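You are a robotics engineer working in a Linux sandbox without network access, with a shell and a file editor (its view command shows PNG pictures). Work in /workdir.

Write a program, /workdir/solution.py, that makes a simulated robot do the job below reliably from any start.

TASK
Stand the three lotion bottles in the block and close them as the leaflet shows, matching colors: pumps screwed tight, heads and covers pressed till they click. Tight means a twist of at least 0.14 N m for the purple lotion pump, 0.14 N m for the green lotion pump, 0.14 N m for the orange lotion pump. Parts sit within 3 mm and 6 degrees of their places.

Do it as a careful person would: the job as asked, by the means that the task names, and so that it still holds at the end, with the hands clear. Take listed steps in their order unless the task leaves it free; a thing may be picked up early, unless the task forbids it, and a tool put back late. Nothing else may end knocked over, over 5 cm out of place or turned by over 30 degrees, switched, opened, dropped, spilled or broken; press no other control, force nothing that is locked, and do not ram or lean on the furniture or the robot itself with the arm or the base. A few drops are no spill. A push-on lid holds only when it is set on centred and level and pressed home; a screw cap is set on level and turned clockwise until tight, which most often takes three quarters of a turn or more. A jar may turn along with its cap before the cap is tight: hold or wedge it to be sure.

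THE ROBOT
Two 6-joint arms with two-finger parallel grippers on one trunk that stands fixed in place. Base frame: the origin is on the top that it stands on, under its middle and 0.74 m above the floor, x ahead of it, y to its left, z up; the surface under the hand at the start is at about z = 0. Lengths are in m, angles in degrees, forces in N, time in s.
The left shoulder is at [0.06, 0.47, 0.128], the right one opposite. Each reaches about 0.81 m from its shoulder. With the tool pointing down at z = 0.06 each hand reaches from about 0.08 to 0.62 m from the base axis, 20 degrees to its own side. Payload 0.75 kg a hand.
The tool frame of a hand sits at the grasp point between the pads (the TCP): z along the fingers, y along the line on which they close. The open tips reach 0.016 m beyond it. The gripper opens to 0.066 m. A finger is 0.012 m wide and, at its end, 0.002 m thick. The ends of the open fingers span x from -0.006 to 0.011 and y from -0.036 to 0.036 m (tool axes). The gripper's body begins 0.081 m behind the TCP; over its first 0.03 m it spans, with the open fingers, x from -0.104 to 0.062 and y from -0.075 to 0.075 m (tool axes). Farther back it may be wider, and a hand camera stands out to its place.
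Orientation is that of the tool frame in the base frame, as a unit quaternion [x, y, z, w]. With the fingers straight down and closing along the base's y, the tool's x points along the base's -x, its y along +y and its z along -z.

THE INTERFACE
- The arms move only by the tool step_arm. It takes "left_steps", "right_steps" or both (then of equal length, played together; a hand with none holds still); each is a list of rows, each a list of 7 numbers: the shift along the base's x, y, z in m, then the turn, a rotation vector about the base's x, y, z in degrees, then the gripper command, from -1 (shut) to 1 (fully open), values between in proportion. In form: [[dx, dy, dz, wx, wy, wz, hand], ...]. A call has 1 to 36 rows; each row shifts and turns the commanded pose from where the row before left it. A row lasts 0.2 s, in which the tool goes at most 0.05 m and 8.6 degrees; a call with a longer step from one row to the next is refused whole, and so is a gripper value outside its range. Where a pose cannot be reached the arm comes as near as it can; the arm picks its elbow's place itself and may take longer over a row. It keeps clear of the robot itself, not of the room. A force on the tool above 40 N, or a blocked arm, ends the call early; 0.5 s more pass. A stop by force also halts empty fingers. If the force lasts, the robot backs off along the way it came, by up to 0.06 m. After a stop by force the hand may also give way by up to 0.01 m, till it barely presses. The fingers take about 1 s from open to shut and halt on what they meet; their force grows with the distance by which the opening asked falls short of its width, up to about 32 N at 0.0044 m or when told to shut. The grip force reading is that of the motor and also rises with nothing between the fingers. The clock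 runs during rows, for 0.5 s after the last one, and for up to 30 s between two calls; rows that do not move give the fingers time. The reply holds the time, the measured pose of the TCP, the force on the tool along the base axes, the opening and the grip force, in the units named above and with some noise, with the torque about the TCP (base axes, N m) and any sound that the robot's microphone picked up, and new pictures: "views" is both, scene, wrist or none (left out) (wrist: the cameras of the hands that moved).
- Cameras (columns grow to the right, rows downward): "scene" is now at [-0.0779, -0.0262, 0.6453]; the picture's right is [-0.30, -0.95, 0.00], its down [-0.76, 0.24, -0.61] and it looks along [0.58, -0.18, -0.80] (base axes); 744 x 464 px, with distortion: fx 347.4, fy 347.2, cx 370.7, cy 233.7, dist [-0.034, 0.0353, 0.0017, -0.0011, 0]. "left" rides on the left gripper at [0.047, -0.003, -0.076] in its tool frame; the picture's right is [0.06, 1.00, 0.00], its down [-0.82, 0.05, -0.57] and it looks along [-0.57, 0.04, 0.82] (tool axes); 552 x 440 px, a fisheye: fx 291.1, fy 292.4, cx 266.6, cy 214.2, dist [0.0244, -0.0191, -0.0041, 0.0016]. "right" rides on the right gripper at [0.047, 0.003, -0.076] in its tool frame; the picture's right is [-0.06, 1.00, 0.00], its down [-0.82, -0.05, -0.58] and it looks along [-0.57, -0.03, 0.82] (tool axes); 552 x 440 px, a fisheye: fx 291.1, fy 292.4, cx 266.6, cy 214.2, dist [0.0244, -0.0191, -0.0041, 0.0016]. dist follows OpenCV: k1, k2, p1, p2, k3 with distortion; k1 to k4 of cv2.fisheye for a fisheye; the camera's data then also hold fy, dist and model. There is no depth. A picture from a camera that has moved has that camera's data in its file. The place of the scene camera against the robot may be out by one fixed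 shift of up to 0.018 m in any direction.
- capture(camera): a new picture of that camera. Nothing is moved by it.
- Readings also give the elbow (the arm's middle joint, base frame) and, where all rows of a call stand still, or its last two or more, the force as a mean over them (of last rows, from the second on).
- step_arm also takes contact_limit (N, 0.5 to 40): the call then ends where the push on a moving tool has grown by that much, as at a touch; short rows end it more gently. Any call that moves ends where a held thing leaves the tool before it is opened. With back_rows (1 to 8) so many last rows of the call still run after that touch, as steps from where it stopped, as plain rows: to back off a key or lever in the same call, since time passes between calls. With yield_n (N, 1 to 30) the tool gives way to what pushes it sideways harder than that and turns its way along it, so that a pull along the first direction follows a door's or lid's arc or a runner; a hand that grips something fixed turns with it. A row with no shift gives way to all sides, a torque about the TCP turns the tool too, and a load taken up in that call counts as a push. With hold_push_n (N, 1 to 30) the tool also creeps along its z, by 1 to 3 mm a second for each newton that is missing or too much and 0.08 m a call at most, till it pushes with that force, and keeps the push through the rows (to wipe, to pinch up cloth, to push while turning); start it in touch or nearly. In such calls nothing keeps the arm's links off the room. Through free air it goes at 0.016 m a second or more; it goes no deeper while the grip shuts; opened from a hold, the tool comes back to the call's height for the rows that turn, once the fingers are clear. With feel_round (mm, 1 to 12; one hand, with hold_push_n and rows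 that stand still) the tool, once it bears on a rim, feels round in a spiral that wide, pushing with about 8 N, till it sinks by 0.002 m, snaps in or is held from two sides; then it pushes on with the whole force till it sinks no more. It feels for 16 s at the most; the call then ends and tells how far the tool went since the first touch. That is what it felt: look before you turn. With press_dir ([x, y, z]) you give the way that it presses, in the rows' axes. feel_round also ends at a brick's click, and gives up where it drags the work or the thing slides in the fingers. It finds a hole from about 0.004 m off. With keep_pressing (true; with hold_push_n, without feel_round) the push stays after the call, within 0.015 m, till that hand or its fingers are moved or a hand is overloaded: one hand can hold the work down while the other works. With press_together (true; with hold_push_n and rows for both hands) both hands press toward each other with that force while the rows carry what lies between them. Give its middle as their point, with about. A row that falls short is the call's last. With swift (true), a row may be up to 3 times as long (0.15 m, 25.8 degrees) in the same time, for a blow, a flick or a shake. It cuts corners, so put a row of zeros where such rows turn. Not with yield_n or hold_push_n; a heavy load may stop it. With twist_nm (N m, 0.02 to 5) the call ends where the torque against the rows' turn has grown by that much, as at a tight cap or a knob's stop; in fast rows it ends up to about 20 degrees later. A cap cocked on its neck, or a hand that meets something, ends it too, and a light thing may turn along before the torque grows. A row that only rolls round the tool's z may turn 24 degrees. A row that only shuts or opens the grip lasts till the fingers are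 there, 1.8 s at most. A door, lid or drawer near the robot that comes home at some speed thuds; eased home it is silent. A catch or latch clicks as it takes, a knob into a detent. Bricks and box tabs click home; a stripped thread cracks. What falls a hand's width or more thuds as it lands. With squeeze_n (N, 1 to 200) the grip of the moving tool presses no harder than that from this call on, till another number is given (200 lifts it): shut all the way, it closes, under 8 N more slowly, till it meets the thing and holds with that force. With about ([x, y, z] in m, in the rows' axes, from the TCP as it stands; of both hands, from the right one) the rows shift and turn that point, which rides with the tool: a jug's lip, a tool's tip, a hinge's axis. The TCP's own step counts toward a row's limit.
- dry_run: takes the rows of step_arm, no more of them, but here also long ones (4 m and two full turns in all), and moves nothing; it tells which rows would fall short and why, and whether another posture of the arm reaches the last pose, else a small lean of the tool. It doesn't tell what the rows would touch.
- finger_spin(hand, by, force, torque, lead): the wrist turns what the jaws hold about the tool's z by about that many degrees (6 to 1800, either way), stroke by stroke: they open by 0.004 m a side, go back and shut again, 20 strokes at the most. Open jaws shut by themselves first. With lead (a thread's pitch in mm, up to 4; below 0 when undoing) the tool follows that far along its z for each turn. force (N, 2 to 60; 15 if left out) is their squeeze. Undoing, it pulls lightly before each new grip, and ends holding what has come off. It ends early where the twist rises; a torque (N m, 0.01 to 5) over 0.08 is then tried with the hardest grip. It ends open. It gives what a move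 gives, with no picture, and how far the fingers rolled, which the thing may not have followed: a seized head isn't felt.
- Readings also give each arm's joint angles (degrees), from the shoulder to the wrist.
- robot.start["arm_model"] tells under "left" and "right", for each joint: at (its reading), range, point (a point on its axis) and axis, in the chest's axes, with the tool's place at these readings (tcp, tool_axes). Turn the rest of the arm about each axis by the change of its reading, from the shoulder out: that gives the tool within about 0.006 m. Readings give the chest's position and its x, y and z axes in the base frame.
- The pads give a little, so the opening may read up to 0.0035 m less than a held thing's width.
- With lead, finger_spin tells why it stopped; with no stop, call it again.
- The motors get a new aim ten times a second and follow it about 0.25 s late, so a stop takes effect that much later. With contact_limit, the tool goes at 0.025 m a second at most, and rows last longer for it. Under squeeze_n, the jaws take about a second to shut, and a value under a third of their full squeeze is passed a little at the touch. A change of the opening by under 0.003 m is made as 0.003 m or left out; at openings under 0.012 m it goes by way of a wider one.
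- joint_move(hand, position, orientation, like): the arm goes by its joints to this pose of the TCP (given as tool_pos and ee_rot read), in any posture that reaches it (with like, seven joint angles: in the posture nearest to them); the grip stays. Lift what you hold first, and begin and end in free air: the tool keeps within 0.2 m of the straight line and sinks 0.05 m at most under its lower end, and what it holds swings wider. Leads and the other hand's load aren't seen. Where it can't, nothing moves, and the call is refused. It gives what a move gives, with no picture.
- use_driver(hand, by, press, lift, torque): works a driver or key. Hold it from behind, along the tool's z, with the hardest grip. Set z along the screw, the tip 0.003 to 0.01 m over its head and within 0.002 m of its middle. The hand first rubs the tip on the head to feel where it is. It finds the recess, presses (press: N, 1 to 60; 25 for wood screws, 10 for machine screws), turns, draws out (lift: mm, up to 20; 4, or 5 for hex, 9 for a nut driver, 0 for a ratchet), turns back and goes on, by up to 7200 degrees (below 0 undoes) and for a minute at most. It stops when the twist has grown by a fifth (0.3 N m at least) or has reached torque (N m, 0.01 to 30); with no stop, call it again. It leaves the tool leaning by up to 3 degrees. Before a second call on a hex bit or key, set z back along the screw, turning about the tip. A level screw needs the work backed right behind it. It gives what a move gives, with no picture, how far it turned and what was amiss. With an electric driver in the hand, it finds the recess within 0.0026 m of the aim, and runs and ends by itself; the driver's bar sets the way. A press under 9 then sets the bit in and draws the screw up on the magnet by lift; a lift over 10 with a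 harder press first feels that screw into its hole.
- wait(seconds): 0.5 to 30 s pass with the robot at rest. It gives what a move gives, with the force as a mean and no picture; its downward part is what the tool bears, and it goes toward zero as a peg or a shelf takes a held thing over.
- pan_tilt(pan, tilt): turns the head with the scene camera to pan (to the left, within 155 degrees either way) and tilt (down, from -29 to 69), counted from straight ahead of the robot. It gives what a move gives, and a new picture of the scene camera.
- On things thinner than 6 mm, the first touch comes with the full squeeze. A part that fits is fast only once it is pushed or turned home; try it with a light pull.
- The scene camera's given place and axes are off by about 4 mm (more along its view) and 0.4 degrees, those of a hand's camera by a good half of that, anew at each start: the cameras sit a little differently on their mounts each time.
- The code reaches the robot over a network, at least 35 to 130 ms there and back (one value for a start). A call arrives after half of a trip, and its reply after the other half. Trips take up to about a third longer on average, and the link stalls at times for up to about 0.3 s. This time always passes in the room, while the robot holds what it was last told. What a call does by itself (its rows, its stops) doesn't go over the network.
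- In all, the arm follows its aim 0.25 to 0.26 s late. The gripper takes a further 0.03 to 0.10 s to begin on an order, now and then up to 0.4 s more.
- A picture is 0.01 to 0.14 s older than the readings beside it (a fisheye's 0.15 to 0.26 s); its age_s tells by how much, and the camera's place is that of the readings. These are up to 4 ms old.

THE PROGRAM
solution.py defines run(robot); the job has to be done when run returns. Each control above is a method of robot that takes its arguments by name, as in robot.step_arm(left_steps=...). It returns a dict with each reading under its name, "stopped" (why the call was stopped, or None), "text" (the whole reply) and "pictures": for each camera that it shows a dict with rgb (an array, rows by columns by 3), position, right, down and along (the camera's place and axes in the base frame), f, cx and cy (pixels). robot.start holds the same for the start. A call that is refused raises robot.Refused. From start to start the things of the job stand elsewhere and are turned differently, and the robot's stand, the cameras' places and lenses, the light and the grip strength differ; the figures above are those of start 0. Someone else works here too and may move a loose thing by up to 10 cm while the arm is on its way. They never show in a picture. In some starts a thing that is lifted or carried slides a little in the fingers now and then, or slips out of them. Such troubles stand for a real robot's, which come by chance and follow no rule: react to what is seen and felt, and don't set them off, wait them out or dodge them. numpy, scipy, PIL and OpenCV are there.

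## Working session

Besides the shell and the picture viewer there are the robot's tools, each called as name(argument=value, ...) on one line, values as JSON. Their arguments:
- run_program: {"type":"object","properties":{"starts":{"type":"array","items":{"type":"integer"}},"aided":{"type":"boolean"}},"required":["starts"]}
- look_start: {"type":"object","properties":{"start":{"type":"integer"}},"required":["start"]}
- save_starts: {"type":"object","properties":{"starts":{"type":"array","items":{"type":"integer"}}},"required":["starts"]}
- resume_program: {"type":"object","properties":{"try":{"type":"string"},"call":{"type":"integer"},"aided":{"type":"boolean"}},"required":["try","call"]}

Start 0 reads:
time: 0.0
left_tool_pos: [0.2891, 0.0199, 0.2259]
left_ee_rot: [0.002, 1.0, 0.006, -0.003]
left_force: [-0.5, 0.3, -1.4]
left_torque: [-0.02, 0.01, 0.02]
left_gripper_width: 0.0659
left_gripper_force: 0.1
left_joint angles: [63.0, 34.9, 0.0, 38.5, 0.1, 107.4, 62.8]
left_elbow: [0.1601, 0.274, 0.34]
right_tool_pos: [0.3124, -0.278, 0.3371]
right_ee_rot: [-0.001, 1.0, -0.003, -0.005]
right_force: [0.1, 1.3, -0.2]
right_torque: [-0.01, -0.01, 0.02]
right_gripper_width: 0.0659
right_gripper_force: 0.0
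right_joint angles: [37.2, -4.0, 0.0, 73.4, 0.1, 111.3, 37.1]
right_elbow: [0.0911, -0.4468, 0.4312]
chest position: [0.0, -0.0, 0.1279]
chest axes: [[1.0, 0.0, 0.0], [0.0, 1.0, 0.0], [0.0, 0.0, 1.0]]
head pan, tilt: [-17.7, 52.7]
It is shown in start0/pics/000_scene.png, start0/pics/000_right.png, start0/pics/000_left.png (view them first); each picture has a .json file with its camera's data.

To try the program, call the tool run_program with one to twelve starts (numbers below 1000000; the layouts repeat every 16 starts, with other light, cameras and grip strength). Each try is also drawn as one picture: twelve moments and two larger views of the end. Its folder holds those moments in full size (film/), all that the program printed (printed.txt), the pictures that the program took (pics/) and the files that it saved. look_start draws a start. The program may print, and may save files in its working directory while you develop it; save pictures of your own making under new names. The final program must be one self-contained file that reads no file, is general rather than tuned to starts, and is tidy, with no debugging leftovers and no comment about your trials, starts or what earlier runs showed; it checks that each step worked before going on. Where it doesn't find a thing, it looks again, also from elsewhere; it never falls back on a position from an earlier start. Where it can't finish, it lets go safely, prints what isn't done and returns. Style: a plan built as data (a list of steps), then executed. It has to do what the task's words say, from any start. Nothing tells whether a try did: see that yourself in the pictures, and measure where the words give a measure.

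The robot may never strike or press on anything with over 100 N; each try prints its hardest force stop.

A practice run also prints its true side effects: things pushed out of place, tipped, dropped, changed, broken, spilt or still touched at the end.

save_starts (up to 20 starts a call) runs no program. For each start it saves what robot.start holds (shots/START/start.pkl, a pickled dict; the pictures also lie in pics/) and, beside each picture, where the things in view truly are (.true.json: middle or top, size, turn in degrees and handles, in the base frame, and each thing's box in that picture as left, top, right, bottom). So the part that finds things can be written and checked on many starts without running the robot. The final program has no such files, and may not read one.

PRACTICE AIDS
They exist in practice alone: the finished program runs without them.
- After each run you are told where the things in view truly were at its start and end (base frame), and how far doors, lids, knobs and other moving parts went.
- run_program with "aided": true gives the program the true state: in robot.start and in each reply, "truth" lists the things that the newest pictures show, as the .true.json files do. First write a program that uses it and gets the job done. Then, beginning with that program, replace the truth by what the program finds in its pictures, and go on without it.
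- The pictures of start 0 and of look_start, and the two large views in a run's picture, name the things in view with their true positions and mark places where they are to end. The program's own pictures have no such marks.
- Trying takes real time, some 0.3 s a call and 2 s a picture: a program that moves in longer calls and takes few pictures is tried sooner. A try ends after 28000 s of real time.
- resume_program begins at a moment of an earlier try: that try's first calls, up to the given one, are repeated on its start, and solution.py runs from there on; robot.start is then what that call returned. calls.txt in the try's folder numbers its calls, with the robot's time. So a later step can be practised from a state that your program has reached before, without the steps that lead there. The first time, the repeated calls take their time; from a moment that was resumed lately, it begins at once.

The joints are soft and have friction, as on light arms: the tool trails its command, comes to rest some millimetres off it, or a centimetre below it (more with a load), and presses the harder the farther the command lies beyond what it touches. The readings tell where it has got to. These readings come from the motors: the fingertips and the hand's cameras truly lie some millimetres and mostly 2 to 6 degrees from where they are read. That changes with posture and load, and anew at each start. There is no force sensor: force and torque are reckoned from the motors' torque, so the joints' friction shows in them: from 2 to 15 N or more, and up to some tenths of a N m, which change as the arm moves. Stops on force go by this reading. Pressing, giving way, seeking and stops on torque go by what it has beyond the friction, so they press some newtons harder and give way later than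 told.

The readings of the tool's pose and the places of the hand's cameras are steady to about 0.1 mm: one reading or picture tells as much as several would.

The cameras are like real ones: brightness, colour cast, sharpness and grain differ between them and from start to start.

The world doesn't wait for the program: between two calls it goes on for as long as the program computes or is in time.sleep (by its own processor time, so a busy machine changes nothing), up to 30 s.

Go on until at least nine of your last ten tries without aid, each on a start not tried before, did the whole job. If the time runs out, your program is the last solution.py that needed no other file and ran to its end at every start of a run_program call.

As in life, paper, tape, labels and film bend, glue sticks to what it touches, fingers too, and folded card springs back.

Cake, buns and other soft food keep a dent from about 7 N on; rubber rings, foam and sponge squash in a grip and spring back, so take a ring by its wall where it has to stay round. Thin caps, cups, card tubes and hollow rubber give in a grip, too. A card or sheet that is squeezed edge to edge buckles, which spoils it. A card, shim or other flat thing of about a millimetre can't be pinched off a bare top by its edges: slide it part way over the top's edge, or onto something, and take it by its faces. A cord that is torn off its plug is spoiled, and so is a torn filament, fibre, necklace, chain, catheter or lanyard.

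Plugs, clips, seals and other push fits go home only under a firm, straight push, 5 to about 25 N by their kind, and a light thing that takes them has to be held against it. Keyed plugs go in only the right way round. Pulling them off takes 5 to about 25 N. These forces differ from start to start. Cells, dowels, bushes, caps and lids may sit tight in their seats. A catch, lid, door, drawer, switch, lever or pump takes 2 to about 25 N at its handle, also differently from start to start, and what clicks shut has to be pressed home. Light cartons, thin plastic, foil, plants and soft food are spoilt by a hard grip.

```bash
cd /workdir; ls -laR . | head -50; cat start0/pics/*.json; nproc; free -g; python3 -V; pip list 2>/dev/null
```

```text
.:
total 16
drwxr-xr-x  4 agent agent 4096 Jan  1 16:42 .
drwxr-xr-x 22 root  root  4096 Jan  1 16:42 ..
drwxr-xr-x  2 agent agent 4096 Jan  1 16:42 pics
drwxr-xr-x  3 agent agent 4096 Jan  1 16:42 start0

./pics:
total 8
drwxr-xr-x 2 agent agent 4096 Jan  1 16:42 .
drwxr-xr-x 4 agent agent 4096 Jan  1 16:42 ..

./start0:
total 12
drwxr-xr-x 3 agent agent 4096 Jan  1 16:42 .
drwxr-xr-x 4 agent agent 4096 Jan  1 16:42 ..
drwxr-xr-x 2 agent agent 4096 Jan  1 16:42 pics

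./start0/pics:
total 1264
drwxr-xr-x 2 agent agent   4096 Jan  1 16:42 .
drwxr-xr-x 3 agent agent   4096 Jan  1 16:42 ..
-rw-r--r-- 1 agent agent    273 Jan  1  1970 000_left.json
-rw-r--r-- 1 agent agent 324092 Jan  1  1970 000_left.png
-rw-r--r-- 1 agent agent    277 Jan  1  1970 000_right.json
-rw-r--r-- 1 agent agent 394907 Jan  1  1970 000_right.png
-rw-r--r-- 1 agent agent    278 Jan  1  1970 000_scene.json
-rw-r--r-- 1 agent agent 545345 Jan  1  1970 000_scene.png
{"position": [0.2433, 0.0169, 0.3008], "right": [-0.0568, 0.9983, 0.0119], "down": [0.8218, 0.04, 0.5684], "along": [0.5669, 0.0421, -0.8228], "f": 291.1, "cx": 266.6, "cy": 214.2, "fy": 292.4, "dist": [0.0244, -0.0191, -0.0041, 0.0016], "model": "fisheye", "age_s": 0.206}{"position": [0.266, -0.2753, 0.4129], "right": [0.0579, 0.9983, -0.0071], "down": [0.8233, -0.0437, 0.5659], "along": [0.5646, -0.0386, -0.8245], "f": 291.1, "cx": 266.6, "cy": 214.2, "fy": 292.4, "dist": [0.0244, -0.0191, -0.0041, 0.0016], "model": "fisheye", "age_s": 0.238}{"position": [-0.0779, -0.0262, 0.6453], "right": [-0.3042, -0.9526, 0.0], "down": [-0.7576, 0.2419, -0.6063], "along": [0.5775, -0.1844, -0.7953], "f": 347.4, "cx": 370.7, "cy": 233.7, "fy": 347.2, "dist": [-0.034, 0.0353, 0.0017, -0.0011, 0], "model": "radial", "age_s": 0.03}2
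               total        used        free      shared  buff/cache   available
Mem:               3           0           3           0           0           3
Swap:              0           0           0
Python 3.13.15
```

View /workdir/start0/pics/000_scene.png

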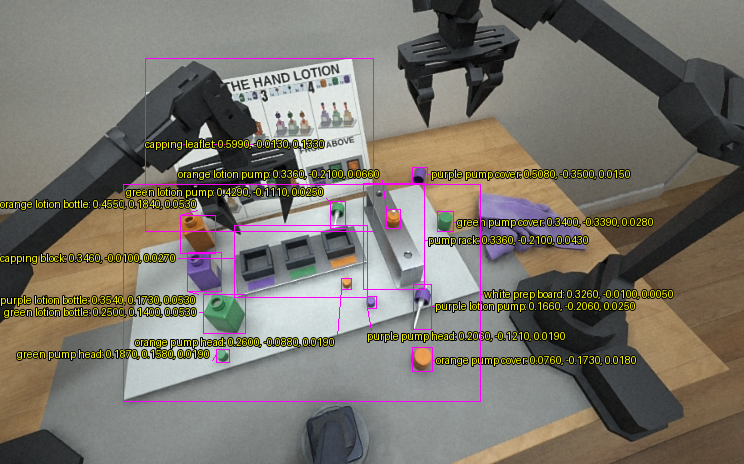

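View /workdir/start0/pics/000_right.png

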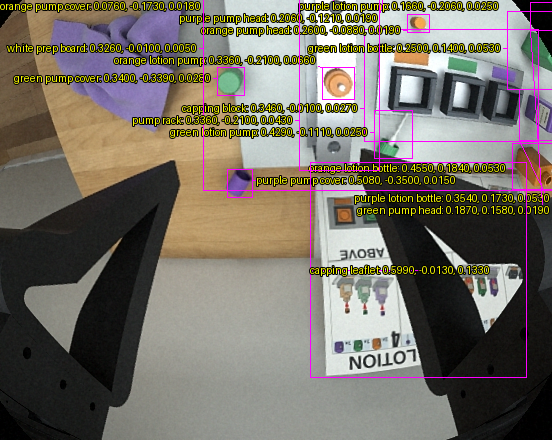

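View /workdir/start0/pics/000_left.png

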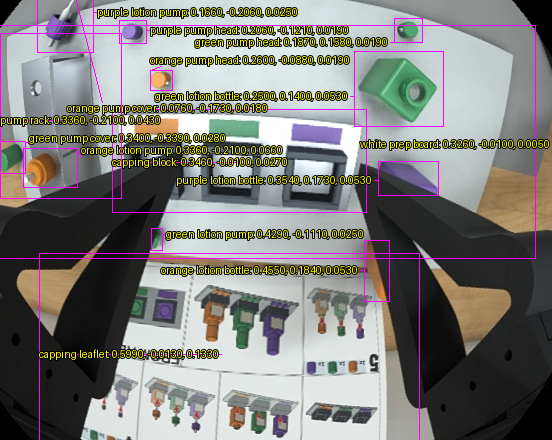

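save_starts(starts=[0,1,2,3,4,5,6,7,8,9,10,11,12,13,14,15])

```text
shots/0: start.pkl, pics/000_scene.true.json, pics/000_right.true.json, pics/000_left.true.json
shots/1: start.pkl, pics/000_scene.true.json, pics/000_right.true.json, pics/000_left.true.json
shots/2: start.pkl, pics/000_scene.true.json, pics/000_right.true.json, pics/000_left.true.json
shots/3: start.pkl, pics/000_scene.true.json, pics/000_right.true.json, pics/000_left.true.json
shots/4: start.pkl, pics/000_scene.true.json, pics/000_right.true.json, pics/000_left.true.json
shots/5: start.pkl, pics/000_scene.true.json, pics/000_right.true.json, pics/000_left.true.json
shots/6: start.pkl, pics/000_scene.true.json, pics/000_right.true.json, pics/000_left.true.json
shots/7: start.pkl, pics/000_scene.true.json, pics/000_right.true.json, pics/000_left.true.json
shots/8: start.pkl, pics/000_scene.true.json, pics/000_right.true.json, pics/000_left.true.json
shots/9: start.pkl, pics/000_scene.true.json, pics/000_right.true.json, pics/000_left.true.json
shots/10: start.pkl, pics/000_scene.true.json, pics/000_right.true.json, pics/000_left.true.json
shots/11: start.pkl, pics/000_scene.true.json, pics/000_right.true.json, pics/000_left.true.json
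shots/12: start.pkl, pics/000_scene.true.json, pics/000_right.true.json, pics/000_left.true.json
shots/13: start.pkl, pics/000_scene.true.json, pics/000_right.true.json, pics/000_left.true.json
shots/14: start.pkl, pics/000_scene.true.json, pics/000_right.true.json, pics/000_left.true.json
shots/15: start.pkl, pics/000_scene.true.json, pics/000_right.true.json, pics/000_left.true.json
```

```bash
cd /workdir; ls -R shots | head -40; python3 -c "
import numpy, scipy, cv2, PIL
print(numpy.__version__, scipy.__version__, cv2.__version__, PIL.__version__)"; python3 -c "import torch" ; python3 -c "import matplotlib"; python3 -c "import sklearn"; python3 -c "import numba"; which gcc g++ cc
```

```text
shots:
0
1
10
11
12
13
14
15
2
3
4
5
6
7
8
9

shots/0:
pics
start.pkl

shots/0/pics:
000_left.json
000_left.png
000_left.true.json
000_right.json
000_right.png
000_right.true.json
000_scene.json
000_scene.png
000_scene.true.json

shots/1:
pics
start.pkl

shots/1/pics:
000_left.json
000_left.png
2.3.5 1.16.1 4.12.0 12.3.0Traceback (most recent call last):
  File "<string>", line 1, in <module>
    import torch
ModuleNotFoundError: No module named 'torch'
Traceback (most recent call last):
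  File "<string>", line 1, in <module>
    import matplotlib
ModuleNotFoundError: No module named 'matplotlib'
Traceback (most recent call last):
  File "<string>", line 1, in <module>
    import sklearn
ModuleNotFoundError: No module named 'sklearn'
Traceback (most recent call last):
  File "<string>", line 1, in <module>
    import numba
ModuleNotFoundError: No module named 'numba'
which: no gcc in (/usr/local/sbin:/usr/local/bin:/usr/sbin:/usr/bin:/sbin:/bin)
which: no g++ in (/usr/local/sbin:/usr/local/bin:/usr/sbin:/usr/bin:/sbin:/bin)
which: no cc in (/usr/local/sbin:/usr/local/bin:/usr/sbin:/usr/bin:/sbin:/bin)
```

```bash
cd /workdir; cat shots/0/pics/000_scene.true.json; echo; python3 -c "
import pickle
s=pickle.load(open('shots/0/start.pkl','rb'))
for k,v in s.items():
    if k=='pictures':
        for c,p in v.items(): print(c,{a:(b if a!='rgb' else b.shape) for a,b in p.items()})
    else: print(k,':',v)
"
```

```text
{"time_s": 0.0, "things": [{"name": "capping block", "centre": [0.346, -0.01, 0.027], "size": [0.264, 0.1, 0.034], "yaw": -90.0, "tilt": 0, "foot_top_z": [0.01, 0.044], "box": [234, 225, 367, 297]}, {"name": "purple lotion bottle", "centre": [0.354, 0.173, 0.053], "size": [0.042, 0.042, 0.085], "yaw": 0.0, "tilt": 0, "foot_top_z": [0.01, 0.095], "box": [187, 252, 221, 291]}, {"name": "green lotion bottle", "centre": [0.25, 0.14, 0.053], "size": [0.042, 0.042, 0.085], "yaw": 152.0, "tilt": 0, "foot_top_z": [0.01, 0.095], "box": [203, 294, 245, 333]}, {"name": "orange lotion bottle", "centre": [0.455, 0.184, 0.053], "size": [0.042, 0.042, 0.085], "yaw": 101.0, "tilt": 0, "foot_top_z": [0.01, 0.095], "box": [180, 215, 215, 253]}, {"name": "purple lotion pump", "centre": [0.166, -0.206, 0.025], "size": [0.03, 0.03, 0.095], "yaw": -126.0, "tilt": 90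, "foot_top_z": [0.008, 0.043], "box": [413, 284, 431, 329]}, {"name": "purple pump head", "centre": [0.206, -0.121, 0.019], "size": [0.017, 0.017, 0.017], "yaw": 6.0, "tilt": 0, "foot_top_z": [0.011, 0.028], "box": [367, 296, 376, 308]}, {"name": "purple pump cover", "centre": [0.508, -0.35, 0.015], "size": [0.03, 0.03, 0.034], "yaw": -123.0, "tilt": 89, "foot_top_z": [-0.007, 0.037], "box": [412, 167, 427, 184]}, {"name": "green lotion pump", "centre": [0.429, -0.111, 0.025], "size": [0.03, 0.03, 0.095], "yaw": -112.0, "tilt": 90, "foot_top_z": [0.007, 0.043], "box": [330, 201, 345, 228]}, {"name": "green pump head", "centre": [0.187, 0.158, 0.019], "size": [0.017, 0.017, 0.017], "yaw": 15.0, "tilt": 0, "foot_top_z": [0.011, 0.028], "box": [216, 349, 229, 362]}, {"name": "green pump cover", "centre": [0.34, -0.339, 0.028], "size": [0.03, 0.03, 0.034], "yaw": -132.0, "tilt": 0, "foot_top_z": [0.01, 0.045], "box": [437, 211, 453, 231]}, {"name": "orange lotion pump", "centre": [0.336, -0.21, 0.066], "size": [0.03, 0.03, 0.095], "yaw": -90.0, "tilt": 0, "foot_top_z": [0.018, 0.113], "box": [386, 209, 400, 228]}, {"name": "orange pump head", "centre": [0.26, -0.088, 0.019], "size": [0.017, 0.017, 0.017], "yaw": 154.0, "tilt": 0, "foot_top_z": [0.01, 0.027], "box": [341, 278, 351, 289]}, {"name": "orange pump cover", "centre": [0.076, -0.173, 0.018], "size": [0.03, 0.03, 0.034], "yaw": -45.0, "tilt": 0, "foot_top_z": [0.0, 0.035], "box": [412, 347, 432, 371]}, {"name": "white prep board", "centre": [0.326, -0.01, 0.005], "size": [0.66, 0.32, 0.01], "yaw": -90.0, "tilt": 0, "foot_top_z": [0.0, 0.011], "box": [123, 184, 480, 401]}, {"name": "pump rack", "centre": [0.336, -0.21, 0.043], "size": [0.06, 0.23, 0.066], "yaw": -90.0, "tilt": 0, "foot_top_z": [0.01, 0.076], "box": [363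, 183, 424, 289]}, {"name": "capping leaflet", "centre": [0.599, -0.013, 0.133], "size": [0.42, 0.193, 0.265], "yaw": -89.0, "tilt": 0, "foot_top_z": [0.0, 0.265], "box": [145, 58, 373, 231]}]}
stopped : None
text : time: 0.0
left_tool_pos: [0.2891, 0.0199, 0.2259]
left_ee_rot: [0.002, 1.0, 0.006, -0.003]
left_force: [-0.5, 0.3, -1.4]
left_torque: [-0.02, 0.01, 0.02]
left_gripper_width: 0.0659
left_gripper_force: 0.1
left_joint angles: [63.0, 34.9, 0.0, 38.5, 0.1, 107.4, 62.8]
left_elbow: [0.1601, 0.274, 0.34]
right_tool_pos: [0.3124, -0.278, 0.3371]
right_ee_rot: [-0.001, 1.0, -0.003, -0.005]
right_force: [0.1, 1.3, -0.2]
right_torque: [-0.01, -0.01, 0.02]
right_gripper_width: 0.0659
right_gripper_force: 0.0
right_joint angles: [37.2, -4.0, 0.0, 73.4, 0.1, 111.3, 37.1]
right_elbow: [0.0911, -0.4468, 0.4312]
chest position: [0.0, -0.0, 0.1279]
chest axes: [[1.0, 0.0, 0.0], [0.0, 1.0, 0.0], [0.0, 0.0, 1.0]]
head pan, tilt: [-17.7, 52.7]
time : 0.0
left_tool_pos : [0.2891, 0.0199, 0.2259]
left_ee_rot : [0.002, 1.0, 0.006, -0.003]
left_force : [-0.5, 0.3, -1.4]
left_torque : [-0.02, 0.01, 0.02]
left_gripper_width : 0.0659
left_gripper_force : 0.1
left_joint angles : [63.0, 34.9, 0.0, 38.5, 0.1, 107.4, 62.8]
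left_elbow : [0.1601, 0.274, 0.34]
right_tool_pos : [0.3124, -0.278, 0.3371]
right_ee_rot : [-0.001, 1.0, -0.003, -0.005]
right_force : [0.1, 1.3, -0.2]
right_torque : [-0.01, -0.01, 0.02]
right_gripper_width : 0.0659
right_gripper_force : 0.0
right_joint angles : [37.2, -4.0, 0.0, 73.4, 0.1, 111.3, 37.1]
right_elbow : [0.0911, -0.4468, 0.4312]
chest position : [0.0, -0.0, 0.1279]
chest axes : [[1.0, 0.0, 0.0], [0.0, 1.0, 0.0], [0.0, 0.0, 1.0]]
head pan, tilt : [-17.7, 52.7]
scene {'position': array([-0.0779, -0.0262,  0.6453]), 'right': array([-0.3042, -0.9526,  0.    ]), 'down': array([-0.7576,  0.2419, -0.6063]), 'along': array([ 0.5775, -0.1844, -0.7953]), 'f': 347.4, 'cx': 370.7, 'cy': 233.7, 'fy': 347.2, 'dist': array([-0.034 ,  0.0353,  0.0017, -0.0011,  0.    ]), 'model': 'radial', 'age_s': 0.03, 'rgb': (464, 744, 3)}
right {'position': array([ 0.266 , -0.2753,  0.4129]), 'right': array([ 0.0579,  0.9983, -0.0071]), 'down': array([ 0.8233, -0.0437,  0.5659]), 'along': array([ 0.5646, -0.0386, -0.8245]), 'f': 291.1, 'cx': 266.6, 'cy': 214.2, 'fy': 292.4, 'dist': array([ 0.0244, -0.0191, -0.0041,  0.0016]), 'model': 'fisheye', 'age_s': 0.238, 'rgb': (440, 552, 3)}
left {'position': array([0.2433, 0.0169, 0.3008]), 'right': array([-0.0568,  0.9983,  0.0119]), 'down': array([0.8218, 0.04  , 0.5684]), 'along': array([ 0.5669,  0.0421, -0.8228]), 'f': 291.1, 'cx': 266.6, 'cy': 214.2, 'fy': 292.4, 'dist': array([ 0.0244, -0.0191, -0.0041,  0.0016]), 'model': 'fisheye', 'age_s': 0.206, 'rgb': (440, 552, 3)}
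arm_model : {'left': {'at': [63.0, 34.9, 0.0, 38.53, 0.09, 107.42, 62.83], 'range': [[-175.0, 175.0], [-104.0, 70.0], [0.0, 0.0], [2.0, 178.0], [-175.0, 175.0], [-105.0, 126.0], [-175.0, 175.0]], 'point': [[0.06, 0.47, -0.048], [0.06, 0.47, 0.0], [0.06, 0.47, 0.0], [0.1601, 0.2735, 0.212], [0.2471, 0.1027, 0.269], [0.2906, 0.0173, 0.2975], [0.2898, 0.0187, 0.1928]], 'axis': [[0.0, 0.0, -1.0], [0.891, 0.454, 0.0], [0.0, 0.0, 0.0], [0.891, 0.454, 0.0], [-0.4351, 0.854, -0.2851], [0.8912, 0.4536, -0.0015], [0.0081, -0.0126, 0.9999]], 'slides': [False, False, False, False, False, False, False], 'tcp': [0.2891, 0.0199, 0.0978], 'tool_axes': [[-1.0, 0.0026, 0.0073], [0.0027, 0.9999, 0.0126], [-0.0073, 0.0126, -0.9999]]}, 'right': {'at': [37.18, -3.96, 0.0, 73.39, 0.13, 111.27, 37.06], 'range': [[-175.0, 175.0], [-104.0, 70.0], [0.0, 0.0], [2.0, 178.0], [-175.0, 175.0], [-105.0, 126.0], [-175.0, 175.0]], 'point': [[0.06, -0.47, -0.048], [0.06, -0.47, 0.0], [0.06, -0.47, 0.0], [0.0908, -0.4466, 0.3034], [0.24, -0.3335, 0.3737], [0.3146, -0.2769, 0.4089], [0.3134, -0.2775, 0.3041]], 'axis': [[0.0, 0.0, 1.0], [-0.6043, 0.7967, 0.0], [0.0, 0.0, 0.0], [-0.6043, 0.7967, 0.0], [0.7459, 0.5658, 0.3514], [-0.605, 0.7962, 0.0022], [-0.011, -0.0056, -0.9999]], 'slides': [False, False, False, False, False, False, False], 'tcp': [0.3125, -0.278, 0.2091], 'tool_axes': [[-0.9999, -0.0021, 0.0102], [-0.0021, 1.0, -0.0056], [-0.0102, -0.0056, -0.9999]]}}
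```

```bash
cd /workdir; mkdir -p tmp; python3 -c "
import cv2, numpy as np
for g in range(4):
    ims=[cv2.imread(f'shots/{i}/pics/000_scene.png') for i in range(g*4,g*4+4)]
    cv2.imwrite(f'tmp/m{g}.png',np.vstack([np.hstack(ims[:2]),np.hstack(ims[2:])]))
"
```

```text
(no output)
```

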